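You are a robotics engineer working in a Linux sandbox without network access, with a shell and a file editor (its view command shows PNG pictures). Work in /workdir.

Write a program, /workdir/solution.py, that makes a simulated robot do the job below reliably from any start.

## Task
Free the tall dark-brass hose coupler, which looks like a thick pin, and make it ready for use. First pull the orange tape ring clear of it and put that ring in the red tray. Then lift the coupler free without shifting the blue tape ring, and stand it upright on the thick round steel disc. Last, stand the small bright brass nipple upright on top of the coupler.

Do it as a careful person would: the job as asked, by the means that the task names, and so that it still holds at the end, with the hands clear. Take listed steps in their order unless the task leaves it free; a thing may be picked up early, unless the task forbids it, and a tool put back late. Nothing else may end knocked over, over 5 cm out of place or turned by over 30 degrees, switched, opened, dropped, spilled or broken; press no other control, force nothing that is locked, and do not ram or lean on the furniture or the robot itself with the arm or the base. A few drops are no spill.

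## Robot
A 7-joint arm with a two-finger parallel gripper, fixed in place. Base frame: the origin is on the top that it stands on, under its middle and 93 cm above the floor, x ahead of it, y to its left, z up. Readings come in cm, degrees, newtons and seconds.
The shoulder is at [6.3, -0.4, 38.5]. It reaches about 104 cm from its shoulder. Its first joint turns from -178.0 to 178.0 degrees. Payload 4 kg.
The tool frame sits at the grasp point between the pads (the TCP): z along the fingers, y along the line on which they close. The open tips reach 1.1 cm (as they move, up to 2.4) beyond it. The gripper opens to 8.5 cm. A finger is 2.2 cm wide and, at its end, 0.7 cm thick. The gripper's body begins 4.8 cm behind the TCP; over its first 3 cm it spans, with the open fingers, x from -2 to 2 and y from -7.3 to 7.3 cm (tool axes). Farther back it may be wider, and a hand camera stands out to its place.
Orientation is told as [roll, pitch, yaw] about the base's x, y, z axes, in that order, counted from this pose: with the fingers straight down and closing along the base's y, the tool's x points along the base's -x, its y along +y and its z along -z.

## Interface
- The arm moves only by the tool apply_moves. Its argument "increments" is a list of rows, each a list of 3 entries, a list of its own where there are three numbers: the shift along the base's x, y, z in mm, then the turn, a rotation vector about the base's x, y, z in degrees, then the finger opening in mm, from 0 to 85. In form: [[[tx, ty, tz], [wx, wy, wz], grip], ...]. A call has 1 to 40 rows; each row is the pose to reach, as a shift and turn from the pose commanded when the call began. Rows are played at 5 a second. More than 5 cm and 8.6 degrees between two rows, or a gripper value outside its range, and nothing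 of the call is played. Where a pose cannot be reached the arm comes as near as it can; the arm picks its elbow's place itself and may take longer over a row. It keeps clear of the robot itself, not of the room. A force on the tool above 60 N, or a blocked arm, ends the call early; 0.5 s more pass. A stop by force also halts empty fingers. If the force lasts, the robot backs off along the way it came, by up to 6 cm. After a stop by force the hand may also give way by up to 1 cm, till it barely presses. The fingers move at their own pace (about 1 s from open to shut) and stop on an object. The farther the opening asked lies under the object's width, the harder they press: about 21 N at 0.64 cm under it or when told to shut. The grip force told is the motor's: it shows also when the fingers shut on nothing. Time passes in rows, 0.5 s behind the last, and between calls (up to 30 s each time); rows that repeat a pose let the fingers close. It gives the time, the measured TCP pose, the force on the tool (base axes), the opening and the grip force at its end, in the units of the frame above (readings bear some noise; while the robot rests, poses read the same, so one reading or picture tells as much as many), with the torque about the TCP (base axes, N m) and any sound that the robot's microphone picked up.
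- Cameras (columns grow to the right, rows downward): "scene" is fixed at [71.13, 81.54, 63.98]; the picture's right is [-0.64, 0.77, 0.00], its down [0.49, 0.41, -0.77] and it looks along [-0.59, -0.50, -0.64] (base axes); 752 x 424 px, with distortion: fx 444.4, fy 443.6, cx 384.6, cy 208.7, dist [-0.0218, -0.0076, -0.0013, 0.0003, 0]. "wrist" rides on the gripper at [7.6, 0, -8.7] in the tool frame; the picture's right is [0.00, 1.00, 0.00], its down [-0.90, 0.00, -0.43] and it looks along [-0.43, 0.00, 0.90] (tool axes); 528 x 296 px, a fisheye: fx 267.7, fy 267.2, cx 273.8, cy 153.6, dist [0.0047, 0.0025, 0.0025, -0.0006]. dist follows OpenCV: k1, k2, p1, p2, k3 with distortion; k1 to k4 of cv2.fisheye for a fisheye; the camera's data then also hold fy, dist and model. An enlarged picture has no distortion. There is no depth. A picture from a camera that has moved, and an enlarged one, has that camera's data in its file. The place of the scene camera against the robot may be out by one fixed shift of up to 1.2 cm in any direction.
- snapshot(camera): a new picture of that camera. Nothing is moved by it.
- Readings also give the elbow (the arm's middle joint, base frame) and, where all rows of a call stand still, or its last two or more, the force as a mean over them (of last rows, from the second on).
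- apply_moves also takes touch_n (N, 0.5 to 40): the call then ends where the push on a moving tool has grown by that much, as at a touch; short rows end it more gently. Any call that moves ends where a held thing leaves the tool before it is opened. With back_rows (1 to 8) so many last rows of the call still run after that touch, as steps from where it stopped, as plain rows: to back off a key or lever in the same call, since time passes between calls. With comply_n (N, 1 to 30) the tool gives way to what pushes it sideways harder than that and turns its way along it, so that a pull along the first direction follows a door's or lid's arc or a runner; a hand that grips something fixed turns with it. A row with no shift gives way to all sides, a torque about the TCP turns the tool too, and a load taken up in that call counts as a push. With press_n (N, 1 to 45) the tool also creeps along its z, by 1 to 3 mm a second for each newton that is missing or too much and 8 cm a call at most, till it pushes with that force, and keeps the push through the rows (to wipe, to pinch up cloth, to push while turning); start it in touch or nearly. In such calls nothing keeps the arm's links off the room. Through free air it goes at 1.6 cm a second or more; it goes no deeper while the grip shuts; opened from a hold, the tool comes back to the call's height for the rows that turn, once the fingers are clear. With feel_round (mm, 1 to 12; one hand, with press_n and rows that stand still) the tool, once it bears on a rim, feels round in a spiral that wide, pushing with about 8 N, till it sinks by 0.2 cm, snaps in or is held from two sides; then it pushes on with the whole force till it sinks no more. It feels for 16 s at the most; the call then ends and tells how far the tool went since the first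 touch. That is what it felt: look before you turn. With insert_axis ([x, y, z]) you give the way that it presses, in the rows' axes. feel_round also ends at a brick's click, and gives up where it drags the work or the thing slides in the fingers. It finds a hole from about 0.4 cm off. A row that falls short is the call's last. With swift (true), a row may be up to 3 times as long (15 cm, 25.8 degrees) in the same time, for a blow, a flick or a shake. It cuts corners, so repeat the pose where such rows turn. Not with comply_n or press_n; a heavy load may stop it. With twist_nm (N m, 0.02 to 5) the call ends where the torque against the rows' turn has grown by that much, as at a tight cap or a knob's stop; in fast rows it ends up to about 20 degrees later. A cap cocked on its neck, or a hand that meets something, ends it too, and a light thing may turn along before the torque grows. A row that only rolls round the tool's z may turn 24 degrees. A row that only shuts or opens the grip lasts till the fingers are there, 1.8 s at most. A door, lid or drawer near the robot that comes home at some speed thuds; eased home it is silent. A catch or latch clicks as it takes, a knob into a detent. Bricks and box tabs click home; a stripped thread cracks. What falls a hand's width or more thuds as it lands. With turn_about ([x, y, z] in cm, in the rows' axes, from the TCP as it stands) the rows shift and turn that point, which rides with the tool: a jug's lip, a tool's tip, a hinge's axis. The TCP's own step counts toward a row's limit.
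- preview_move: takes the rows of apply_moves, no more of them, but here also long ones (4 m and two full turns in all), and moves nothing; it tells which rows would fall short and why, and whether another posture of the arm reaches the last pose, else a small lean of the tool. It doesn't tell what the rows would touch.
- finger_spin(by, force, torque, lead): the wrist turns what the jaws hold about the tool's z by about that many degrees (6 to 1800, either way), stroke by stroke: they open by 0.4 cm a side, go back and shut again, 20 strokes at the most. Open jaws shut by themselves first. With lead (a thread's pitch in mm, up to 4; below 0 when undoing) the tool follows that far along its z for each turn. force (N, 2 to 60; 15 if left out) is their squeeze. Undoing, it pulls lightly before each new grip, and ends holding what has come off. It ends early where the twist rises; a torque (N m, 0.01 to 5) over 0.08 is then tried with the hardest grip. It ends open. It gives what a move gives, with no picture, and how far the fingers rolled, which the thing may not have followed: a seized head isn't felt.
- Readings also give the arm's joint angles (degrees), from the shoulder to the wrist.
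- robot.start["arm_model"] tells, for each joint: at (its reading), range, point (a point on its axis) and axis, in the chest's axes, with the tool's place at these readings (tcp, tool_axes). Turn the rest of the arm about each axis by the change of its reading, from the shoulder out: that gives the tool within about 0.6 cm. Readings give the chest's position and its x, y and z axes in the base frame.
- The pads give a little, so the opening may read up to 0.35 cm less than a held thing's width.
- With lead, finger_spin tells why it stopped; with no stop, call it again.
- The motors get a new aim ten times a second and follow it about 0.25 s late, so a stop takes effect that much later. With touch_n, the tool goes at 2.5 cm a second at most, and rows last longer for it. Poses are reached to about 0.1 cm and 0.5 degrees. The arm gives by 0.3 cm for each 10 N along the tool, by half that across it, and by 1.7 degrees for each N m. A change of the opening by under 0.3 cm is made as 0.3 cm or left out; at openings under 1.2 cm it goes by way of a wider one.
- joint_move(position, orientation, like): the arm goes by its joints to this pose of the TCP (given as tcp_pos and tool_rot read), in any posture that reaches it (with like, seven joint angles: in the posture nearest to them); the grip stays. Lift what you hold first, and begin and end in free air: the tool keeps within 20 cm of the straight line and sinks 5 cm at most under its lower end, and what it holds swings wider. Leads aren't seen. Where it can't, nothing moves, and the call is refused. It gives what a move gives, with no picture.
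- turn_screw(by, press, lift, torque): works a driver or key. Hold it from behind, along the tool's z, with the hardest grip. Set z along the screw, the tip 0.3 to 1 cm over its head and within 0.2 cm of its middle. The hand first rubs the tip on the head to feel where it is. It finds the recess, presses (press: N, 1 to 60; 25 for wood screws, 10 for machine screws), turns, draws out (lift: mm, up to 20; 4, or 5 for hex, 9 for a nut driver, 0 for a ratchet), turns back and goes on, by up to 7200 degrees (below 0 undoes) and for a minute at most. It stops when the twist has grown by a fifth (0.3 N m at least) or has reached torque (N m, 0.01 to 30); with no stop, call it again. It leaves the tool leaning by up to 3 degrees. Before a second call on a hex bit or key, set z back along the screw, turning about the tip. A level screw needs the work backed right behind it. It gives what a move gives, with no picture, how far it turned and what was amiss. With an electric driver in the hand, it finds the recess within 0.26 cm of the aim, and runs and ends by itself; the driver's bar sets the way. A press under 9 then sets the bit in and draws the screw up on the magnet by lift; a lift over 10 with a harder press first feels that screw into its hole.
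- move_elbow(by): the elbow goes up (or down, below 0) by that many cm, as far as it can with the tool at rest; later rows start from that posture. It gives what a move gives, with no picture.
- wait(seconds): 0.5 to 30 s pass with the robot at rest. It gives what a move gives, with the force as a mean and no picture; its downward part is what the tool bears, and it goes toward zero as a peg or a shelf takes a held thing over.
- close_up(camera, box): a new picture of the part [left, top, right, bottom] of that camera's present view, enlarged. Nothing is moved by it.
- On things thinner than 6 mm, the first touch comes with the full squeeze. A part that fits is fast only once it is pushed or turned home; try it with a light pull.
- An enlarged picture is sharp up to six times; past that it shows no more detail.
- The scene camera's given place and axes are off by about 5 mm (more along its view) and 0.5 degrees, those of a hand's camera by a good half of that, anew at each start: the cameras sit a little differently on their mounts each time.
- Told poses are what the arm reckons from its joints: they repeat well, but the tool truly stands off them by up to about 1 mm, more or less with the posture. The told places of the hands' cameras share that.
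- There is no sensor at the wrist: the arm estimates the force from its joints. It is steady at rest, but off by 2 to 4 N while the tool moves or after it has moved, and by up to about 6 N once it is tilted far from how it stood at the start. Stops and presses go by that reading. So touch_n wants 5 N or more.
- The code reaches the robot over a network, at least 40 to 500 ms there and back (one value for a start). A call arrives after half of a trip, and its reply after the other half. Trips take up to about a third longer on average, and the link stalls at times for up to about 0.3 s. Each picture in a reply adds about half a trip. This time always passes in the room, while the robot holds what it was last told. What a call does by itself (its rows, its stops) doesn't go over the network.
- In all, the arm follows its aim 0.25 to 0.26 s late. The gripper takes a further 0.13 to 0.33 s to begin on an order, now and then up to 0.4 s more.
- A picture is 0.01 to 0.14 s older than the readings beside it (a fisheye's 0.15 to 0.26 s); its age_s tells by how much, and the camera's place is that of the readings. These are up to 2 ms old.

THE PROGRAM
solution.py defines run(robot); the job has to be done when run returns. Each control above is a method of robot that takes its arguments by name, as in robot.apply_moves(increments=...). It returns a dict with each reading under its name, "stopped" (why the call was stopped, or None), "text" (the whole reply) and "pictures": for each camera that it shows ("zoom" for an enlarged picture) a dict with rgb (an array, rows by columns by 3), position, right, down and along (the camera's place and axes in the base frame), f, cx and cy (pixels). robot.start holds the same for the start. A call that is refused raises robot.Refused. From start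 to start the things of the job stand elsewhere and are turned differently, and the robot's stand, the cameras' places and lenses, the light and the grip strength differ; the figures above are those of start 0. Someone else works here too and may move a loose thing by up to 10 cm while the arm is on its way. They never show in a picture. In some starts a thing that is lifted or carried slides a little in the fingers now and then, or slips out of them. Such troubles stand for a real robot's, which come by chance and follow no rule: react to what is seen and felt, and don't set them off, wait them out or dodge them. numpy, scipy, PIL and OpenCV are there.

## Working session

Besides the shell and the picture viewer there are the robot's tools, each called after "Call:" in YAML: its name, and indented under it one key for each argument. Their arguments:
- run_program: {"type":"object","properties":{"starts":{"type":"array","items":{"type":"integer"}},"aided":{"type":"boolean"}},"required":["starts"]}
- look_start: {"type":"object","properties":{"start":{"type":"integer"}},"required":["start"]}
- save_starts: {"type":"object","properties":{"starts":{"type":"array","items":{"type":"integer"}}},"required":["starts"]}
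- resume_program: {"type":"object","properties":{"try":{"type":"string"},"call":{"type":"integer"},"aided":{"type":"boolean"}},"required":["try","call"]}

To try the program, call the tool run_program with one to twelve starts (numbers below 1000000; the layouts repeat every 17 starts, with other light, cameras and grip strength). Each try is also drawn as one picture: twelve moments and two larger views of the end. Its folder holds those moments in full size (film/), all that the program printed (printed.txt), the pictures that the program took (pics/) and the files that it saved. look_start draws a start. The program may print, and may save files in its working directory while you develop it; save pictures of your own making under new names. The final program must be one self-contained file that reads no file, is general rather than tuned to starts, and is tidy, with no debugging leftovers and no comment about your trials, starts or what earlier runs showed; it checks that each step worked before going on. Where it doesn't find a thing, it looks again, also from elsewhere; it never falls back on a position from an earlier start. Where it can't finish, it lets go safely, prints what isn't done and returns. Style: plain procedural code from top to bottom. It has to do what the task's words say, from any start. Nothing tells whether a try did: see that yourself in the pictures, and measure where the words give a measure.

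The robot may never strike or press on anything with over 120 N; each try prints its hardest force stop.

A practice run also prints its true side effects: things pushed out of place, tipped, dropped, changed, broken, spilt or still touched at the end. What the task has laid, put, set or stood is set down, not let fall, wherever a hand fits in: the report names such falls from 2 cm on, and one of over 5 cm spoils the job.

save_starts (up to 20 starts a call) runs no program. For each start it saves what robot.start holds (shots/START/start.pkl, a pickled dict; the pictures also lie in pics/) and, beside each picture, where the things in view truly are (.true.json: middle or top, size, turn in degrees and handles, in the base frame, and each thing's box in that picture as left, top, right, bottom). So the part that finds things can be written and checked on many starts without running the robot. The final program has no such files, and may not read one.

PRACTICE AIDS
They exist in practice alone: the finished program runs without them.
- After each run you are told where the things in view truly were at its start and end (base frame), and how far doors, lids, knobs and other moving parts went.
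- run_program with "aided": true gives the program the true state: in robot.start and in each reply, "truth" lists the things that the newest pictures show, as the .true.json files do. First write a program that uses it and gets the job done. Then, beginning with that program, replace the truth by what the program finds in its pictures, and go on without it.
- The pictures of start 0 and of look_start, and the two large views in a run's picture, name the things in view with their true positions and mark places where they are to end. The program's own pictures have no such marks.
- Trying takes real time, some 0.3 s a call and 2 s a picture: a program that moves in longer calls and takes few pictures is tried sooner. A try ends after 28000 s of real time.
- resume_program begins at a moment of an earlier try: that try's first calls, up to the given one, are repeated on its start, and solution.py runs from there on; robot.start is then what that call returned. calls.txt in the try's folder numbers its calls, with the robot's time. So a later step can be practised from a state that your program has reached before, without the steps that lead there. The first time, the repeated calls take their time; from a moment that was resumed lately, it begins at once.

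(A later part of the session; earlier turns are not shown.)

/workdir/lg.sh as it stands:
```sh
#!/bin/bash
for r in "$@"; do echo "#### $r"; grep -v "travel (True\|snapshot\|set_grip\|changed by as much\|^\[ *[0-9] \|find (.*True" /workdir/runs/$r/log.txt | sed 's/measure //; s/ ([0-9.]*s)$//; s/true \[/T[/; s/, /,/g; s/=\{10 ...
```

Call:
run_program:
  starts: [1,2,3,4]
  aided: true

```text
start 1: the program ran to its end; ended at 1710 s after 1498 calls; force stops 0; side effects: nineteen millimetre orange insulating tape was let fall 2 cm into its place; picture: runs/008_start1/film.png
truly, at the start (base frame, cm): nineteen millimetre orange insulating tape middle [23.3, 58.7, 4.2], turned -45.0 degrees; red sorting tray middle [6.3, 58.7, 2.1], turned -45.0 degrees; hose coupler middle [23.3, 58.7, 3.8], turned -45.0 degrees; steel flange middle [35.0, 71.8, 1.7], turned -45.0 degrees; hose nipple middle [43.0, 77.2, 1.5], turned -63.0 degrees; thirty millimetre blue insulating tape middle [23.3, 58.7, 1.8], turned -45.0 degrees; battery pack middle [-4.6, 36.4, 4.6], turned 45.0 degrees; paper tape middle [-43.3, 44.7, 48.1], turned 45.0 degrees; battery charger middle [-25.5, 46.7, 3.0], turned 45.0 degrees; battery holder middle [-4.6, 36.4, 1.0], turned 45.0 degrees; battery charger plug middle [-41.5, 51.3, 13.0], turned 45.0 degrees; moisture meter switch middle [-15.3, 24.3, 3.2], turned to -0.0 degrees (shut 0.0, open 50.0); moisture meter middle [-18.1, 26.6, 1.2], turned 135.0 degrees; battery charger cord middle [-36.8, 51.5, 2.6]; scale tare button middle [-34.1, 28.4, 3.9], slid to -0.0 (shut 0.0, open 0.3)
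truly, at the end (base frame, cm): nineteen millimetre orange insulating tape middle [9.8, 56.7, 3.7], turned 1.0 degrees; red sorting tray middle [6.4, 58.7, 2.1], turned -45.0 degrees; hose coupler middle [23.3, 58.7, 3.8], turned -45.0 degrees; steel flange middle [35.0, 71.8, 1.7], turned -45.0 degrees; hose nipple middle [43.0, 77.2, 1.5], turned -63.0 degrees; thirty millimetre blue insulating tape middle [23.3, 58.7, 1.8], turned -45.0 degrees; spot lamp switch middle [-27.2, 61.1, 37.8], turned to 50.0 degrees (shut 0.0, open 50.0); black cable middle [6.7, 83.3, 0.5]; repair mat middle [19.8, 67.2, 0.2], turned -43.0 degrees; strap buckle middle [25.6, 71.2, 1.0], turned -35.0 degrees; battery pack middle [-4.6, 36.4, 4.6], turned 45.0 degrees; battery charger middle [-25.5, 46.7, 3.0], turned 45.0 degrees; battery holder middle [-4.6, 36.4, 1.0], turned 45.0 degrees; first bench drawer middle [14.4, 59.8, -14.0], slid to 0.0 (shut 0.0, open 39.7); battery charger plug middle [-41.5, 51.3, 13.0], turned 45.0 degrees; battery charger cord middle [-36.8, 51.5, 2.6]
truly, parts that move: moisture meter switch turns from 0 (shut) to 50 (open) degrees: -0 at the start, -0 to -0 on the way, -0 at the end; scale tare button slides from 0 (shut) to 3 (open) mm: -0 at the start, -0 to -0 on the way, -0 at the end; first bench drawer slides from 0 (shut) to 397 (open) mm: 0 at the start, 0 to 0 on the way, 0 at the end; spot lamp switch turns from 0 (shut) to 50 (open) degrees: 50 at the start, 50 to 50 on the way, 50 at the end; second bench drawer slides from 0 (shut) to 397 (open) mm: 0 at the start, 0 to 0 on the way, 0 at the end
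Not done: the ring is not set down on the tray.
Not done: the coupler is not set down on the disc.
Not done: the nipple is not set down on the coupler.

start 2: the program ran to its end; ended at 334 s after 214 calls; force stops 0; side effects: none; picture: runs/008_start2/film.png
truly, at the start (base frame, cm): nineteen millimetre orange insulating tape middle [23.3, 58.7, 4.2], turned -45.0 degrees; red sorting tray middle [6.3, 58.7, 2.1], turned -45.0 degrees; hose coupler middle [23.3, 58.7, 3.8], turned -45.0 degrees; steel flange middle [35.0, 71.8, 1.7], turned -45.0 degrees; hose nipple middle [46.3, 78.6, 1.5], turned -51.0 degrees; thirty millimetre blue insulating tape middle [23.3, 58.7, 1.8], turned -45.0 degrees; spot lamp switch middle [-27.2, 61.1, 37.8], turned to 50.0 degrees (shut 0.0, open 50.0); battery pack middle [-4.6, 36.4, 4.6], turned 45.0 degrees; battery holder middle [-4.6, 36.4, 1.0], turned 45.0 degrees; battery charger middle [-25.5, 46.7, 3.0], turned 45.0 degrees; moisture meter switch middle [-15.3, 24.3, 3.2], turned to -0.0 degrees (shut 0.0, open 50.0); moisture meter middle [-18.1, 26.6, 1.2], turned 135.0 degrees; battery charger plug middle [-41.5, 51.3, 13.0], turned 45.0 degrees
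truly, at the end (base frame, cm): nineteen millimetre orange insulating tape middle [6.3, 58.7, 1.7], turned -38.0 degrees; red sorting tray middle [6.3, 58.7, 2.1], turned -45.0 degrees; hose coupler middle [35.1, 71.8, 6.6], turned -51.0 degrees; steel flange middle [35.0, 71.8, 1.7], turned -45.0 degrees; hose nipple middle [35.1, 71.9, 11.6], turned -61.0 degrees; thirty millimetre blue insulating tape middle [23.3, 58.7, 1.8], turned -45.0 degrees; battery pack middle [-4.6, 36.4, 4.6], turned 45.0 degrees; battery holder middle [-4.6, 36.4, 1.0], turned 45.0 degrees; repair mat middle [19.8, 67.2, 0.2], turned -43.0 degrees; strap buckle middle [25.6, 71.2, 1.0], turned -35.0 degrees; spot lamp switch middle [-27.2, 61.1, 37.8], turned to 50.0 degrees (shut 0.0, open 50.0); black cable middle [6.7, 83.3, 0.5]; battery charger middle [-25.5, 46.7, 3.0], turned 45.0 degrees; first bench drawer middle [14.4, 59.8, -14.0], slid to 0.0 (shut 0.0, open 39.7); moisture meter switch middle [-15.3, 24.3, 3.2], turned to -0.0 degrees (shut 0.0, open 50.0); moisture meter middle [-18.1, 26.6, 1.2], turned 135.0 degrees
truly, parts that move: spot lamp switch turns from 0 (shut) to 50 (open) degrees: 50 at the start, 50 to 50 on the way, 50 at the end; moisture meter switch turns from 0 (shut) to 50 (open) degrees: -0 at the start, -0 to -0 on the way, -0 at the end; first bench drawer slides from 0 (shut) to 397 (open) mm: 0 at the start, 0 to 0 on the way, 0 at the end; second bench drawer slides from 0 (shut) to 397 (open) mm: 0 at the start, 0 to 0 on the way, 0 at the end; third bench drawer slides from 0 (shut) to 397 (open) mm: 0 at the start, 0 to 0 on the way, 0 at the end

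start 3: the program ran to its end; ended at 372 s after 272 calls; force stops 0; side effects: air nipple tipped; air nipple was dropped, not set down; picture: runs/008_start3/film.png
truly, at the start (base frame, cm): nineteen millimetre orange insulating tape middle [19.8, 55.2, 4.2], turned -45.0 degrees; red sorting tray middle [2.8, 55.2, 2.1], turned -45.0 degrees; hose coupler middle [19.8, 55.2, 3.8], turned -45.0 degrees; steel flange middle [31.4, 68.2, 1.7], turned -45.0 degrees; hose nipple middle [46.7, 77.0, 1.5], turned 118.0 degrees; thirty millimetre blue insulating tape middle [19.8, 55.2, 1.8], turned -45.0 degrees
truly, at the end (base frame, cm): nineteen millimetre orange insulating tape middle [2.8, 55.2, 1.7], turned -71.0 degrees; red sorting tray middle [2.8, 55.2, 2.1], turned -45.0 degrees; hose coupler middle [31.4, 68.3, 6.6], turned -68.0 degrees; steel flange middle [31.4, 68.2, 1.7], turned -45.0 degrees; hose nipple middle [40.1, 78.8, 1.5], turned -63.0 degrees; thirty millimetre blue insulating tape middle [19.8, 55.2, 1.8], turned -45.0 degrees; tape dispenser middle [32.4, 87.4, 3.6], turned 19.0 degrees; strap buckle middle [22.0, 67.6, 1.0], turned -35.0 degrees; repair mat middle [16.2, 63.6, 0.2], turned -43.0 degrees; torch middle [19.4, 94.3, 2.3], turned 24.0 degrees; clamp jaw middle [53.1, 97.3, 0.8], turned -40.0 degrees; black cable middle [3.2, 79.8, 0.5]; cable tie packet middle [45.9, 109.6, 0.7], turned 27.0 degrees
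truly, parts that move: first bench drawer slides from 0 (shut) to 397 (open) mm: 0 at the start, 0 to 0 on the way, 0 at the end; second bench drawer slides from 0 (shut) to 397 (open) mm: 0 at the start, 0 to 0 on the way, 0 at the end; moisture meter switch turns from 0 (shut) to 50 (open) degrees: -0 at the start, -0 to -0 on the way, -0 at the end; third bench drawer slides from 0 (shut) to 397 (open) mm: 0 at the start, 0 to 0 on the way, 0 at the end
Not done: the nipple is not set down on the coupler.

start 4: the program ran to its end; ended at 1189 s after 599 calls; force stops 0; side effects: brass coupler tipped; hose coupler was let fall 5 cm into its place; picture: runs/008_start4/film.png
truly, at the start (base frame, cm): nineteen millimetre orange insulating tape middle [19.8, 55.2, 4.2], turned -45.0 degrees; red sorting tray middle [2.8, 55.2, 2.1], turned -45.0 degrees; hose coupler middle [19.8, 55.2, 3.8], turned -45.0 degrees; steel flange middle [31.4, 68.2, 1.7], turned -45.0 degrees; hose nipple middle [36.7, 62.5, 1.5], turned 94.0 degrees; thirty millimetre blue insulating tape middle [19.8, 55.2, 1.8], turned -45.0 degrees; repair mat middle [16.2, 63.6, 0.2], turned -43.0 degrees; battery pack middle [-8.1, 32.9, 4.6], turned 45.0 degrees; strap buckle middle [22.0, 67.6, 1.0], turned -35.0 degrees; battery holder middle [-8.1, 32.9, 1.0], turned 45.0 degrees
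truly, at the end (base frame, cm): nineteen millimetre orange insulating tape middle [2.9, 55.2, 1.7], turned -34.0 degrees; red sorting tray middle [2.8, 55.2, 2.1], turned -45.0 degrees; hose coupler middle [12.3, 67.1, 1.7], turned -164.0 degrees; steel flange middle [31.4, 68.3, 1.7], turned -45.0 degrees; hose nipple middle [36.7, 62.5, 1.5], turned 94.0 degrees; thirty millimetre blue insulating tape middle [19.8, 55.2, 1.8], turned -45.0 degrees; repair mat middle [16.2, 63.7, 0.2], turned -43.0 degrees; strap buckle middle [22.1, 67.7, 1.0], turned -35.0 degrees; black cable middle [3.2, 79.8, 0.5]; tape dispenser middle [32.4, 87.4, 3.6], turned 19.0 degrees; torch middle [19.4, 94.3, 2.3], turned 24.0 degrees; first bench drawer middle [10.9, 56.3, -14.0], slid to 0.0 (shut 0.0, open 39.7); orange screwdriver middle [18.5, 61.6, -14.0], turned 139.0 degrees; black screwdriver middle [22.2, 66.0, -14.0], turned 133.0 degrees; blue screwdriver middle [7.5, 46.9, -14.0], turned 143.0 degrees; battery pack middle [-8.1, 32.9, 4.6], turned 45.0 degrees
truly, parts that move: first bench drawer slides from 0 (shut) to 397 (open) mm: 0 at the start, 0 to 0 on the way, 0 at the end; second bench drawer slides from 0 (shut) to 397 (open) mm: 0 at the start, 0 to 0 on the way, 0 at the end; spot lamp switch turns from 0 (shut) to 50 (open) degrees: 50 at the start, 50 to 50 on the way, 50 at the end; moisture meter switch turns from 0 (shut) to 50 (open) degrees: -0 at the start, -0 to -0 on the way, -0 at the end
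Not done: the coupler is not set down on the disc.
Not done: the nipple is not set down on the coupler.
```

```bash
cd /workdir && ./lg.sh 008_start1 | sed -n '8,60p'; ./lg.sh 008_start3 | sed -n '/DROP nipple/,$p' | head -50
```

```text
[ 30   31.9] wrist ring q=0.90 OK  [23.28,58.68,3.3] tilt 0 err [-0.02,-0.02,0.05] T[23.3,58.7,4.2] tilt 0
[ 32   37.3] pick ('ring',True)
[ 33   46.2] DROP ring [9.87,58.74,7.36,95.53,0.1]
[ 38   54.9] transfer (('ring','tray'),'done',[],'==')
[ 43   58.5] wrist tray q=0.95 OK  [6.29,58.73,0.28] tilt 0 err [-0.11,0.03,-0.07] T[6.4,58.7,2.1] tilt 0
[ 48   62.1] wrist ring q=0.08 NO  [9.5,55.98,5.06] tilt 0 err [-0.3,-0.72,2.31] T[9.8,56.7,3.7] tilt 90
[ 49   62.1] wrist ring q=0.08 NO  [7.85,55.44,0.24] tilt 0 err [-1.95,-1.26,-2.51] T[9.8,56.7,3.7] tilt 90
[ 50   62.1] wrist ring q=0.00 NO  [9.47,55.23,2.4] tilt 45 err [-0.99,-1.36,-0.63] T[9.8,56.7,3.7] tilt 90
[ 51   62.1] wrist ring q=0.00 NO  [8.23,55.31,5.55] tilt 45 err [-0.99,-1.72,2.52] T[9.8,56.7,3.7] tilt 90
[ 52   62.1] wrist ring q=0.00 NO  [9.1,55.23,2.4] tilt 45 err [-1.36,-1.36,-0.63] T[9.8,56.7,3.7] tilt 90
[ 54   62.1] scene ring q=0.15 NO  [9.34,55.55,3.3] tilt 0 err [-0.46,-1.15,0.55] T[9.8,56.7,3.7] tilt 90
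[ 55   62.1] scene ring q=0.17 NO  [7.37,58.55,0.15] tilt 0 err [-2.43,1.85,-2.6] T[9.8,56.7,3.7] tilt 90
[ 56   62.1] scene ring q=0.17 NO  [7.38,58.55,0.15] tilt 0 err [-2.42,1.85,-2.6] T[9.8,56.7,3.7] tilt 90
[ 57   62.1] scene ring q=0.40 NO  [7.68,57.24,2.17] tilt 37 err [-1.6,0.76,-0.77] T[9.8,56.7,3.7] tilt 90
[ 58   62.1] scene ring q=0.00 NO  [9.68,55.61,5.55] tilt 45 err [0.11,-1.72,2.52] T[9.8,56.7,3.7] tilt 90
[ 59   62.1] scene ring q=0.41 NO  [6.87,58.33,1.83] tilt 35 err [-2.43,1.83,-1.09] T[9.8,56.7,3.7] tilt 90
[ 64   80.9] wrist ring q=0.07 NO  [9.83,57.55,4.96] tilt 0 err [0.03,0.85,2.21] T[9.8,56.7,3.7] tilt 90
[ 65   80.9] wrist ring q=0.00 NO  [9.86,57.87,1.24] tilt 20 err [-0.26,1.23,-1.57] T[9.8,56.7,3.7] tilt 90
[ 66   80.9] wrist ring q=0.13 NO  [8.57,55.79,4.51] tilt 53 err [-0.62,-1.36,1.39] T[9.8,56.7,3.7] tilt 90
[ 68   80.9] scene ring q=0.17 NO  [7.45,58.46,0.15] tilt 0 err [-2.35,1.76,-2.6] T[9.8,56.7,3.7] tilt 90
[ 69   80.9] scene ring q=0.15 NO  [9.32,55.57,3.3] tilt 0 err [-0.48,-1.13,0.55] T[9.8,56.7,3.7] tilt 90
[ 70   80.9] scene ring q=0.27 NO  [7.15,58.17,1.0] tilt 16 err [-2.39,1.42,-1.78] T[9.8,56.7,3.7] tilt 90
[ 71   80.9] scene ring q=0.13 NO  [10.3,55.26,5.0] tilt 31 err [0.58,-1.92,2.11] T[9.8,56.7,3.7] tilt 90
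[ 72   80.9] scene ring q=0.37 NO  [7.67,57.24,2.17] tilt 37 err [-1.6,0.76,-0.77] T[9.8,56.7,3.7] tilt 90
[ 73   80.9] scene ring q=0.38 NO  [6.97,58.19,1.85] tilt 35 err [-2.32,1.69,-1.08] T[9.8,56.7,3.7] tilt 90
[ 78   99.1] wrist ring q=0.04 NO  [8.87,56.33,4.78] tilt 0 err [-0.93,-0.37,2.03] T[9.8,56.7,3.7] tilt 90
[ 79   99.1] wrist ring q=0.05 NO  [8.38,54.79,0.11] tilt 0 err [-1.42,-1.91,-2.64] T[9.8,56.7,3.7] tilt 90
[ 80   99.1] wrist ring q=0.07 NO  [7.64,55.51,0.01] tilt 0 err [-2.16,-1.19,-2.74] T[9.8,56.7,3.7] tilt 90
[ 81   99.1] wrist ring q=0.00 NO  [7.38,55.4,1.24] tilt 20 err [-2.1,-1.36,-1.57] T[9.8,56.7,3.7] tilt 90
[ 82   99.1] wrist ring q=0.00 NO  [7.79,55.14,4.39] tilt 20 err [-1.73,-1.72,1.58] T[9.8,56.7,3.7] tilt 90
[ 83   99.1] wrist ring q=0.00 NO  [40.31,39.52,5.55] tilt 45 err [31.09,-16.84,2.52] T[9.8,56.7,3.7] tilt 90
[ 85   99.1] scene ring q=0.16 NO  [9.02,56.58,3.3] tilt 0 err [-0.78,-0.12,0.55] T[9.8,56.7,3.7] tilt 90
[ 86   99.1] scene ring q=0.14 NO  [9.61,55.96,5.28] tilt 32 err [0.12,-1.13,2.38] T[9.8,56.7,3.7] tilt 90
[ 87   99.1] scene ring q=0.20 NO  [8.67,56.49,3.89] tilt 28 err [-0.99,0.21,1.03] T[9.8,56.7,3.7] tilt 90
[ 88   99.1] scene ring q=0.00 NO  [11.1,54.38,5.55] tilt 45 err [1.53,-2.95,2.52] T[9.8,56.7,3.7] tilt 90
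[ 93  114.6] wrist ring q=0.11 NO  [7.48,58.29,4.83] tilt 0 err [-2.32,1.59,2.08] T[9.8,56.7,3.7] tilt 90
[ 94  114.6] wrist ring q=0.11 NO  [8.64,57.64,0.04] tilt 0 err [-1.16,0.94,-2.71] T[9.8,56.7,3.7] tilt 90
[ 95  114.6] wrist ring q=0.13 NO  [10.11,56.86,3.21] tilt 0 err [0.31,0.16,0.46] T[9.8,56.7,3.7] tilt 90
[ 96  114.6] wrist ring q=0.08 NO  [7.05,59.5,3.31] tilt 0 err [-2.75,2.8,0.56] T[9.8,56.7,3.7] tilt 90
[ 97  114.6] wrist ring q=0.33 NO  [9.49,56.31,2.7] tilt 51 err [-0.13,0.32,-0.4] T[9.8,56.7,3.7] tilt 90
[ 98  114.6] wrist ring q=0.34 NO  [11.08,54.73,6.38] tilt 53 err [1.51,-1.26,3.26] T[9.8,56.7,3.7] tilt 90
[ 99  114.6] wrist ring q=0.35 NO  [9.67,56.11,3.21] tilt 51 err [0.05,0.13,0.1] T[9.8,56.7,3.7] tilt 90
[104  126.4] wrist ring q=0.04 NO  [10.32,56.27,4.93] tilt 0 err [0.52,-0.43,2.18] T[9.8,56.7,3.7] tilt 90
[109  131.9] wrist ring q=0.19 NO  [11.04,56.97,4.77] tilt 0 err [1.24,0.27,2.02] T[9.8,56.7,3.7] tilt 90
[110  131.9] wrist ring q=0.11 NO  [6.4,60.22,0.14] tilt 0 err [-3.4,3.52,-2.61] T[9.8,56.7,3.7] tilt 90
[111  131.9] wrist ring q=0.14 NO  [9.98,57.42,3.35] tilt 0 err [0.18,0.72,0.6] T[9.8,56.7,3.7] tilt 90
[112  131.9] wrist ring q=0.11 NO  [9.75,57.68,3.37] tilt 0 err [-0.05,0.98,0.62] T[9.8,56.7,3.7] tilt 90
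[113  131.9] wrist ring q=0.43 NO  [8.57,56.96,2.56] tilt 54 err [-0.74,0.85,-0.57] T[9.8,56.7,3.7] tilt 90
[114  131.9] wrist ring q=0.21 NO  [10.63,54.97,5.58] tilt 47 err [1.17,-1.13,2.53] T[9.8,56.7,3.7] tilt 90
[115  131.9] wrist ring q=0.22 NO  [7.96,58.88,1.38] tilt 25 err [-1.55,1.89,-1.47] T[9.8,56.7,3.7] tilt 90
[119  143.2] wrist ring q=0.00 NO  [9.91,58.66,4.94] tilt 0 err [0.12,1.97,2.19] T[9.8,56.7,3.7] tilt 90
[124  149.3] wrist ring q=0.02 NO  [8.79,56.5,4.84] tilt 0 err [-1.01,-0.2,2.09] T[9.8,56.7,3.7] tilt 90
[125  149.3] wrist ring q=0.31 NO  [10.13,56.06,2.79] tilt 53 err [0.14,0.09,-0.34] T[9.8,56.7,3.7] tilt 90
```

```bash
cd /workdir && ./lg.sh 008_start4 | sed -n '/DROP coupler/,$p' | head -70; ./lg.sh 008_start2 | grep -n "DROP\|plan_pick\|transfer\|NO \|pick"
```

```text
[132  201.8] DROP coupler [24.89,60.42,11.56,48.45,65.25]
[137  211.1] transfer (('coupler','disc'),'done',['ring'],'==')
[142  215.6] wrist disc q=0.95 OK  [31.58,68.11,0.25] tilt 0 err [0.18,-0.19,-0.05] T[31.4,68.3,1.7] tilt 0
[147  219.5] wrist coupler q=0.00 NO  [27.97,63.92,5.3] tilt 31 err [-5.91,2.2,6.82] T[32.7,60.4,1.5] tilt 95
[148  219.5] wrist coupler q=0.13 NO  [20.01,68.82,0.08] tilt 0 err [-12.69,8.42,2.08] T[32.7,60.4,1.5] tilt 95
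[149  219.5] wrist coupler q=0.12 NO  [34.85,61.77,0.21] tilt 0 err [2.15,1.37,2.21] T[32.7,60.4,1.5] tilt 95
[150  219.5] wrist coupler q=0.12 NO  [52.65,71.39,0.11] tilt 0 err [19.95,10.99,2.11] T[32.7,60.4,1.5] tilt 95
[151  219.5] wrist coupler q=0.87 OK  [29.77,61.84,1.76] tilt 94 err [0.16,-0.17,0.01] T[32.7,60.4,1.5] tilt 95
[151  219.5] plan_pick ('coupler',True,None)
[152  219.5] plan_pick ('coupler',False,{'width': 7.0,'beside': 0.0,'depth': 0.6,'stance': [32.9,60.2,2.5,62.5,0.0],'in hand': 180})
[157  242.7] wrist coupler q=0.93 OK  [29.7,61.8,1.79] tilt 94 err [0.1,-0.19,0.02] T[32.7,60.4,1.5] tilt 95
[159  248.7] pick ('coupler',True)
[163  265.2] lower (True,'dz',0.03)
[166  270.9] put_aside 
[166  270.9] transfer (('coupler','disc'),'done',['ring'],'==')
[171  278.1] wrist disc q=0.96 OK  [31.54,68.13,0.24] tilt 0 err [0.14,-0.17,-0.06] T[31.4,68.3,1.7] tilt 0
[176  282.9] wrist coupler q=0.84 OK  [13.49,60.28,1.61] tilt 90 err [0.11,-0.13,-0.07] T[12.5,63.8,1.7] tilt 90
[177  282.9] wrist tray q=0.78 OK  [2.94,55.06,0.21] tilt 0 err [0.14,-0.14,-0.14] T[2.8,55.2,2.1] tilt 0
[178  282.9] wrist blue ring q=0.94 OK  [19.95,55.1,0.23] tilt 0 err [0.15,-0.1,-0.07] T[19.8,55.2,1.8] tilt 0
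[179  282.9] plan_pick ('coupler',True,{'width': 3.0,'beside': 0.0,'depth': 1.0,'stance': [12.5,64.1,3.0,104.5,-5.0],'in hand': 85})
[184  293.2] wrist coupler q=0.00 NO  [13.49,60.28,1.61] tilt 90 err [-1.79,-2.53,-0.07] T[14.4,66.2,1.7] tilt 90
[184  293.2] pick ('coupler',False)
[184  293.2] transfer (('coupler','disc'),'done',['ring'],'==')
[189  298.9] wrist disc q=0.96 OK  [31.55,68.1,0.26] tilt 0 err [0.15,-0.2,-0.04] T[31.4,68.3,1.7] tilt 0
[194  303.7] wrist coupler q=0.52 OK  [14.52,63.01,1.56] tilt 80 err [-0.39,0.23,0.44] T[14.4,66.2,1.7] tilt 90
[195  303.7] wrist blue ring q=0.71 OK  [19.95,55.08,0.25] tilt 0 err [0.15,-0.12,-0.05] T[19.8,55.2,1.8] tilt 0
[196  303.7] plan_pick ('coupler',True,{'width': 3.0,'beside': 0.0,'depth': 1.0,'stance': [14.0,66.8,3.6,98.4,0.0],'in hand': 80})
[201  313.0] wrist coupler q=0.82 OK  [15.0,62.67,1.57] tilt 89 err [0.12,-0.07,-0.1] T[14.4,66.2,1.7] tilt 90
[203  319.0] pick ('coupler',True)
[206  330.9] wrist disc q=0.00 NO  [31.03,65.68,0.26] tilt 0 err [-0.37,-2.62,-0.04] T[31.4,68.3,1.7] tilt 0
[210  340.1] wrist disc q=0.57 OK  [31.57,68.13,0.24] tilt 0 err [0.17,-0.17,-0.06] T[31.4,68.3,1.7] tilt 0
[213  349.7] wrist disc q=0.00 NO  [31.05,65.7,0.24] tilt 0 err [-0.35,-2.6,-0.06] T[31.4,68.3,1.7] tilt 0
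[217  358.7] wrist disc q=0.52 OK  [31.55,68.12,0.18] tilt 0 err [0.15,-0.18,-0.12] T[31.4,68.3,1.7] tilt 0
[220  367.9] wrist disc q=0.00 NO  [31.03,65.69,0.18] tilt 0 err [-0.37,-2.61,-0.12] T[31.4,68.3,1.7] tilt 0
[224  376.9] wrist disc q=0.52 OK  [31.57,68.13,0.22] tilt 0 err [0.17,-0.17,-0.08] T[31.4,68.3,1.7] tilt 0
[227  386.0] wrist disc q=0.00 NO  [31.05,65.7,0.22] tilt 0 err [-0.35,-2.6,-0.08] T[31.4,68.3,1.7] tilt 0
[231  394.9] wrist disc q=0.52 OK  [31.59,68.11,0.22] tilt 0 err [0.19,-0.19,-0.08] T[31.4,68.3,1.7] tilt 0
[234  404.0] wrist disc q=0.00 NO  [31.06,65.68,0.22] tilt 0 err [-0.34,-2.62,-0.08] T[31.4,68.3,1.7] tilt 0
[238  412.8] wrist disc q=0.56 OK  [31.56,68.12,0.2] tilt 0 err [0.16,-0.18,-0.1] T[31.4,68.3,1.7] tilt 0
[238  412.8] place ('disc',False)
[241  431.0] lower (True,'dz',-0.03)
[244  436.9] put_aside 
[244  436.9] transfer (('coupler','disc'),'done',['ring'],'==')
[249  442.4] wrist disc q=0.95 OK  [31.56,68.11,0.25] tilt 0 err [0.16,-0.19,-0.05] T[31.4,68.3,1.7] tilt 0
[254  447.2] wrist coupler q=0.85 OK  [11.77,63.26,1.56] tilt 90 err [0.12,-0.07,-0.12] T[10.7,66.7,1.7] tilt 90
[255  447.2] wrist tray q=0.77 OK  [3.0,55.03,0.22] tilt 0 err [0.2,-0.17,-0.13] T[2.8,55.2,2.1] tilt 0
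[256  447.2]    preview would fall short: row 1,2,3 (row 1: joint 7 at its end (1 is at the shoulder); short by 0.6 cm and 1.0 degrees; another postur
[257  447.2]    preview would fall short: row 1,2,3 (row 1: joint 7 at its end (1 is at the shoulder); short by 0.6 cm and 1.0 degrees; another postur
[258  447.2] plan_pick ('coupler',True,{'width': 3.0,'beside': 0.0,'depth': 1.0,'stance': [10.8,66.8,3.0,105.8,0.0],'in hand': 90})
[263  457.0] wrist coupler q=0.83 OK  [11.76,63.26,1.58] tilt 90 err [0.11,-0.07,-0.1] T[10.7,66.7,1.7] tilt 90
[265  462.9] pick ('coupler',True)
[266  467.6]    STOP stopped in row 6: the held thing left the tool; the commanded pose is now the measured one [15.73,66.09,8.4] 1.76 [0.1,-2.1,0.0] 
[266  467.6] travel (False,[15.7,66.1,8.4,106.6,20.1],'j',[48.0,81.0,-72.0,77.0,-97.0,-55.0,162.0])
[266  467.6] place ('disc',False)
[269  473.5] transfer (('coupler','disc'),'done',['ring'],'==')
[274  477.6] wrist disc q=0.95 OK  [31.58,68.1,0.23] tilt 0 err [0.18,-0.2,-0.07] T[31.4,68.3,1.7] tilt 0
[279  482.1] wrist coupler q=0.32 NO  [15.36,63.7,4.14] tilt 57 err [0.06,-0.69,4.33] T[14.4,67.2,1.7] tilt 90
[280  482.1] wrist coupler q=0.16 NO  [17.8,68.82,0.14] tilt 0 err [3.4,1.62,1.94] T[14.4,67.2,1.7] tilt 90
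[281  482.1] wrist coupler q=0.17 NO  [5.27,56.69,0.02] tilt 0 err [-9.13,-10.51,1.82] T[14.4,67.2,1.7] tilt 90
[282  482.1] wrist coupler q=0.10 NO  [53.44,65.76,0.15] tilt 0 err [39.04,-1.44,1.95] T[14.4,67.2,1.7] tilt 90
[283  482.1] wrist coupler q=0.83 OK  [15.46,63.74,1.46] tilt 89 err [0.11,-0.09,-0.19] T[14.4,67.2,1.7] tilt 90
[284  482.1]    preview would fall short: row 2,3 (row 2: joint 7 at its end (1 is at the shoulder); short by 3.8 cm and 1.0 degrees; another posture 
[285  482.1]    preview would fall short: row 2,3 (row 2: joint 7 at its end (1 is at the shoulder); short by 3.8 cm and 1.0 degrees; another posture 
[286  482.1]    preview would fall short: row 2,3 (row 2: joint 7 at its end (1 is at the shoulder); short by 3.8 cm and 1.0 degrees; another posture 
[286  482.1] plan_pick ('coupler',True,None)
[287  482.1] plan_pick ('coupler',False,{'width': 3.0,'beside': 0.0,'depth': 0.6,'stance': [14.6,66.9,3.3,105.7,10.0],'in hand': 99})
[292  503.8] wrist coupler q=0.77 OK  [15.45,63.73,1.76] tilt 94 err [0.11,-0.11,-0.2] T[14.4,67.2,1.7] tilt 90
[294  509.8] pick ('coupler',True)
[295  512.4]    STOP stopped in row 3: the held thing left the tool; the commanded pose is now the measured one [14.27,66.61,7.6] 1.76 [0.3,-1.3,-0.9]
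[295  512.4] travel (False,[14.3,66.6,7.6,105.4,10.1],'j',[57.0,82.0,-70.0,64.0,-104.0,-66.0,168.0])
7:[ 25   23.9] plan_pick ('ring',True,{'width': 6.4,'beside': 0.0,'depth': 1.0,'stance': [23.4,58.8,5.7,74.0,0.0],'in hand': 0})
9:[ 32   38.0] pick ('ring',True)
10:[ 33   45.2] DROP ring [15.38,58.77,7.24,76.85,0.2]
11:[ 38   54.2] transfer (('ring','tray'),'done',[],'==')
13:[ 48   62.2] wrist ring q=0.27 NO  [15.95,59.12,4.52] tilt 0 err [0.25,0.12,2.47] T[15.7,59.0,3.0] tilt 43
14:[ 49   62.2] wrist ring q=0.23 NO  [15.82,59.1,0.14] tilt 0 err [0.12,0.1,-1.91] T[15.7,59.0,3.0] tilt 43
15:[ 50   62.2] wrist ring q=0.36 NO  [15.81,59.2,2.94] tilt 0 err [0.11,0.2,0.89] T[15.7,59.0,3.0] tilt 43
16:[ 51   62.2] wrist ring q=0.35 NO  [15.82,59.21,2.97] tilt 0 err [0.12,0.21,0.92] T[15.7,59.0,3.0] tilt 43
19:[ 54   62.2] plan_pick ('ring',True,{'width': 6.4,'beside': 0.0,'depth': 1.0,'stance': [16.4,59.5,4.4,28.6,-20.0],'in hand': 23})
21:[ 61   84.0] pick ('ring',True)
27:[ 72  109.0] transfer (('ring','tray'),'done',['ring'],'==')
31:[ 84  119.9] plan_pick ('coupler',True,{'width': 2.4,'beside': 0.0,'depth': 1.0,'stance': [23.1,58.1,8.0,74.0,35.0],'in hand': 35})
33:[ 91  133.4] pick ('coupler',True)
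34:[ 92  141.6] DROP coupler [30.7,66.77,11.56,49.07,66.84]
35:[ 97  150.9] transfer (('coupler','disc'),'done',['ring'],'==')
37:[107  159.2] wrist coupler q=0.29 NO  [33.58,71.42,5.53] tilt 18 err [0.01,0.36,2.26] T[33.3,70.0,6.6] tilt 0
39:[109  159.2] plan_pick ('coupler',True,{'width': 2.4,'beside': 0.0,'depth': 1.0,'stance': [33.1,69.8,8.4,69.1,35.0],'in hand': 35})
41:[114  169.5] pick ('coupler',False)
42:[114  169.5] transfer (('coupler','disc'),'done',['ring'],'==')
45:[125  177.9] plan_pick ('coupler',True,{'width': 2.4,'beside': 0.0,'depth': 1.0,'stance': [33.1,69.4,10.1,69.0,35.0],'in hand': 35})
47:[132  190.5] pick ('coupler',True)
53:[143  206.6] transfer (('coupler','disc'),'done',['coupler','ring'],'==')
56:[154  215.2] plan_pick ('nipple',True,{'width': 1.4,'beside': 0.0,'depth': 1.0,'stance': [46.0,78.0,3.8,63.2,35.0],'in hand': 35})
58:[161  230.3] pick ('nipple',True)
63:[169  265.5] transfer (('nipple','coupler'),'done',['coupler','ring'],'==')
67:[181  276.3] plan_pick ('nipple',True,{'width': 1.4,'beside': 0.0,'depth': 1.0,'stance': [13.5,66.8,3.9,68.9,35.0],'in hand': 35})
69:[188  291.9] pick ('nipple',True)
75:[200  319.4] transfer (('nipple','coupler'),'done',['coupler','nipple','ring'],'==')
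```

```bash
cd /workdir && ./lg.sh 008_start3 | sed -n "/done',\['coupler','ring'\]/,\$p" | cut -c1-140 | head -32;  grep -n "set_grip (1.8\|left the tool\|plan_pick ('coupler', [TF][a-z]*, {" runs/008_start4/log.txt | cut -c1-200; ./lg.sh 008_start2 | sed -n '37,42p;58,63p'; ls -la --time-style=full-iso runs/008_start*/log.txt
```

```text
[126  198.4] transfer (('coupler','disc'),'done',['coupler','ring'],'==')
[131  204.4] wrist coupler q=0.87 OK  [31.41,68.34,2.99] tilt 0 err [0.01,0.04,-0.11] T[31.4,68.3,6.6] tilt 0
[136  209.4] wrist nipple q=0.87 OK  [46.7,77.13,0.0] tilt 0 err [0.0,0.13,0.0] T[46.7,77.0,1.5] tilt 0
[137  209.4] plan_pick ('nipple',True,{'width': 1.4,'beside': 0.0,'depth': 1.0,'stance': [46.3,76.4,3.7,62.5,35.0],'in hand': 35})
[142  219.0] wrist nipple q=0.85 OK  [46.72,77.08,0.0] tilt 0 err [0.02,0.08,0.0] T[46.7,77.0,1.5] tilt 0
[144  225.2] pick ('nipple',True)
[145  231.2]    STOP stopped in row 9: the held thing left the tool; the commanded pose is now the measured one [40.15,72.79,11.55] 0.2 [3.0
[145  231.2] travel (False,[40.2,72.8,11.6,61.8,74.7],'j',[65.0,75.0,-2.0,87.0,-5.0,-56.0,3.0])
[148  237.2] transfer (('nipple','coupler'),'done',['coupler','ring'],'==')
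[153  242.2] wrist coupler q=0.87 OK  [31.43,68.38,2.97] tilt 0 err [0.03,0.08,-0.13] T[31.4,68.3,6.6] tilt 0
[158  247.1] wrist nipple q=0.25 NO  [40.06,78.05,8.73] tilt 26 err [-0.05,-1.4,8.58] T[40.1,78.8,1.5] tilt 180
[159  247.1] wrist nipple q=0.41 NO  [40.07,79.42,0.11] tilt 0 err [-0.03,0.62,0.11] T[40.1,78.8,1.5] tilt 180
[160  247.1] wrist nipple q=0.40 NO  [40.2,78.95,1.99] tilt 124 err [-0.58,1.2,-0.34] T[40.1,78.8,1.5] tilt 180
[162  247.1] scene nipple q=0.30 NO  [39.24,78.99,0.15] tilt 0 err [-0.86,0.19,0.15] T[40.1,78.8,1.5] tilt 180
[163  247.1] scene nipple q=0.11 NO  [31.48,67.17,3.13] tilt 0 err [-8.62,-11.63,3.13] T[40.1,78.8,1.5] tilt 180
[164  247.1] scene nipple q=0.30 NO  [39.24,78.99,0.15] tilt 0 err [-0.86,0.19,0.15] T[40.1,78.8,1.5] tilt 180
[165  247.1] scene nipple q=0.19 NO  [33.34,68.14,4.71] tilt 116 err [-7.96,-11.29,2.56] T[40.1,78.8,1.5] tilt 180
[166  247.1] scene nipple q=0.61 OK  [40.09,78.66,2.33] tilt 133 err [-1.09,0.06,-0.19] T[40.1,78.8,1.5] tilt 180
[171  269.5] wrist nipple q=0.70 OK  [40.09,78.98,2.96] tilt 161 err [-0.5,0.27,0.05] T[40.1,78.8,1.5] tilt 180
[171  269.5] plan_pick ('nipple',True,None)
[171  269.5] plan_pick ('nipple',False,None)
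[171  269.5] transfer (('nipple','coupler'),'done',['coupler','ring'],'==')
[176  274.8] wrist coupler q=0.87 OK  [31.43,68.38,2.95] tilt 0 err [0.03,0.08,-0.15] T[31.4,68.3,6.6] tilt 0
[181  279.6] wrist nipple q=0.89 OK  [40.13,79.02,3.02] tilt 174 err [-0.0,0.38,0.03] T[40.1,78.8,1.5] tilt 180
[181  279.6] plan_pick ('nipple',True,None)
[181  279.6] plan_pick ('nipple',False,None)
[181  279.6] transfer (('nipple','coupler'),'done',['coupler','ring'],'==')
[186  284.9] wrist coupler q=0.86 OK  [31.41,68.36,2.97] tilt 0 err [0.01,0.06,-0.13] T[31.4,68.3,6.6] tilt 0
[191  289.6] wrist nipple q=0.94 OK  [40.04,78.95,3.03] tilt 172 err [0.05,0.32,0.04] T[40.1,78.8,1.5] tilt 180
[191  289.6] plan_pick ('nipple',True,None)
[191  289.6] plan_pick ('nipple',False,None)
[191  289.6] transfer (('nipple','coupler'),'done',['coupler','ring'],'==')
48:[ 58   83.3]    STOP stopped in row 2: the held thing left the tool; the commanded pose is now the measured one [4.42, 54.68, 6.0] 5.01 [0.1, -2.0, -2.1] []
67:[ 80  117.9]    STOP stopped in row 2: the held thing left the tool; the commanded pose is now the measured one [4.17, 54.58, 5.85] 5.21 [-0.6, -2.0, -1.5] []
104:[124  181.1] plan_pick ('coupler', True, {'width': 2.4, 'beside': 0.0, 'depth': 1.0, 'stance': [19.7, 54.2, 7.9, 76.3, 35.0], 'in hand': 35}) (0.9s)
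128:[152  219.5] plan_pick ('coupler', False, {'width': 7.0, 'beside': 0.0, 'depth': 0.6, 'stance': [32.9, 60.2, 2.5, 62.5, 0.0], 'in hand': 180}) (0.8s)
150:[179  282.9] plan_pick ('coupler', True, {'width': 3.0, 'beside': 0.0, 'depth': 1.0, 'stance': [12.5, 64.1, 3.0, 104.5, -5.0], 'in hand': 85}) (0.3s)
165:[196  303.7] plan_pick ('coupler', True, {'width': 3.0, 'beside': 0.0, 'depth': 1.0, 'stance': [14.0, 66.8, 3.6, 98.4, 0.0], 'in hand': 80}) (0.3s)
169:[203  319.0] set_grip (1.8, 3.16, 44.8, [14.51, 66.32, 2.99, 97.8, 0.3]) (0.0s)
219:[258  447.2] plan_pick ('coupler', True, {'width': 3.0, 'beside': 0.0, 'depth': 1.0, 'stance': [10.8, 66.8, 3.0, 105.8, 0.0], 'in hand': 90}) (0.3s)
223:[265  462.9] set_grip (1.8, 3.16, 44.6, [10.76, 66.81, 2.96, 105.8, -0.3]) (0.0s)
225:[266  467.6]    STOP stopped in row 6: the held thing left the tool; the commanded pose is now the measured one [15.73, 66.09, 8.4] 1.76 [0.1, -2.1, 0.0] []
246:[287  482.1] plan_pick ('coupler', False, {'width': 3.0, 'beside': 0.0, 'depth': 0.6, 'stance': [14.6, 66.9, 3.3, 105.7, 10.0], 'in hand': 99}) (1.0s)
250:[294  509.8] set_grip (1.8, 3.19, 44.7, [14.59, 66.78, 3.29, 105.46, 10.1]) (0.0s)
252:[295  512.4]    STOP stopped in row 3: the held thing left the tool; the commanded pose is now the measured one [14.27, 66.61, 7.6] 1.76 [0.3, -1.3, -0.9] []
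273:[316  527.5] plan_pick ('coupler', False, {'width': 3.0, 'beside': 0.0, 'depth': 0.3, 'stance': [15.3, 67.1, 3.5, 107.5, 20.0], 'in hand': 109}) (1.3s)
277:[323  558.3] set_grip (1.8, 3.19, 45.2, [15.27, 67.0, 3.52, 107.07, 20.2]) (0.0s)
298:[343  586.6] plan_pick ('coupler', True, {'width': 3.0, 'beside': 0.0, 'depth': 1.0, 'stance': [9.1, 67.7, 2.9, 108.0, 0.0], 'in hand': 89}) (0.3s)
302:[350  602.5] set_grip (1.8, 3.16, 45.2, [9.15, 67.66, 3.01, 107.7, 0.3]) (0.0s)
352:[405  731.5] plan_pick ('coupler', True, {'width': 3.0, 'beside': 0.0, 'depth': 1.0, 'stance': [10.7, 66.7, 3.0, 106.2, 0.0], 'in hand': 90}) (0.3s)
356:[412  747.3] set_grip (1.8, 3.16, 44.8, [10.71, 66.75, 2.93, 106.3, -0.0]) (0.0s)
405:[466  875.8] plan_pick ('coupler', True, {'width': 3.0, 'beside': 0.0, 'depth': 1.0, 'stance': [12.6, 66.4, 3.0, 105.9, 0.0], 'in hand': 90}) (0.2s)
409:[473  890.2] set_grip (1.8, 3.16, 44.4, [12.55, 66.41, 2.96, 106.0, 0.1]) (0.0s)
459:[528 1018.1] plan_pick ('coupler', True, {'width': 3.0, 'beside': 0.0, 'depth': 1.0, 'stance': [10.8, 66.9, 3.0, 106.2, 0.0], 'in hand': 90}) (0.5s)
463:[535 1034.0] set_grip (1.8, 3.16, 44.5, [10.79, 66.95, 2.97, 106.1, 0.1]) (0.0s)
510:[587 1161.9] plan_pick ('coupler', True, {'width': 3.0, 'beside': 0.0, 'depth': 1.0, 'stance': [12.3, 67.2, 2.9, 106.1, 0.0], 'in hand': 89}) (0.3s)
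514:[594 1177.3] set_grip (1.8, 3.16, 44.9, [12.32, 67.24, 2.95, 105.7, -0.1]) (0.0s)
516:[595 1179.2]    STOP stopped in row 2: the held thing left the tool; the commanded pose is now the measured one [12.36, 67.23, 5.43] 1.76 [-1.0, -0.1, -1.2] []
[107  159.2] wrist coupler q=0.29 NO  [33.58,71.42,5.53] tilt 18 err [0.01,0.36,2.26] T[33.3,70.0,6.6] tilt 0
[108  159.2] wrist coupler q=0.48 OK  [33.38,70.54,0.56] tilt 0 err [0.08,0.54,-2.54] T[33.3,70.0,6.6] tilt 0
[109  159.2] plan_pick ('coupler',True,{'width': 2.4,'beside': 0.0,'depth': 1.0,'stance': [33.1,69.8,8.4,69.1,35.0],'in hand': 35})
[114  169.5] wrist coupler q=0.56 OK  [33.57,70.87,2.1] tilt 6 err [0.15,0.55,-1.02] T[33.3,70.0,6.6] tilt 0
[114  169.5] pick ('coupler',False)
[114  169.5] transfer (('coupler','disc'),'done',['ring'],'==')
[161  230.3] pick ('nipple',True)
[162  234.6]    STOP None [43.86,75.68,8.44] 1.4 [0.6,2.3,0.6] ['out of reach,approached as far as the arm can: row 6 (row 6: joint 4 at its end (1 is
[162  234.6] travel (False,[43.9,75.7,8.4,51.9,21.7],'j',[65.0,90.0,-1.0,3.0,6.0,66.0,-14.0])
[166  258.4] lower (True,'dz',-0.01)
[169  265.5] put_aside 
[169  265.5] transfer (('nipple','coupler'),'done',['coupler','ring'],'==')
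-rw-r--r-- 1 agent agent 138201 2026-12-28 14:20:24.591100323 +0000 runs/008_start1/log.txt
-rw-r--r-- 1 agent agent  17006 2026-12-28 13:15:13.183275980 +0000 runs/008_start2/log.txt
-rw-r--r-- 1 agent agent  22346 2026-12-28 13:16:42.191271983 +0000 runs/008_start3/log.txt
-rw-r--r-- 1 agent agent  50695 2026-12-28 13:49:46.379182875 +0000 runs/008_start4/log.txt
```

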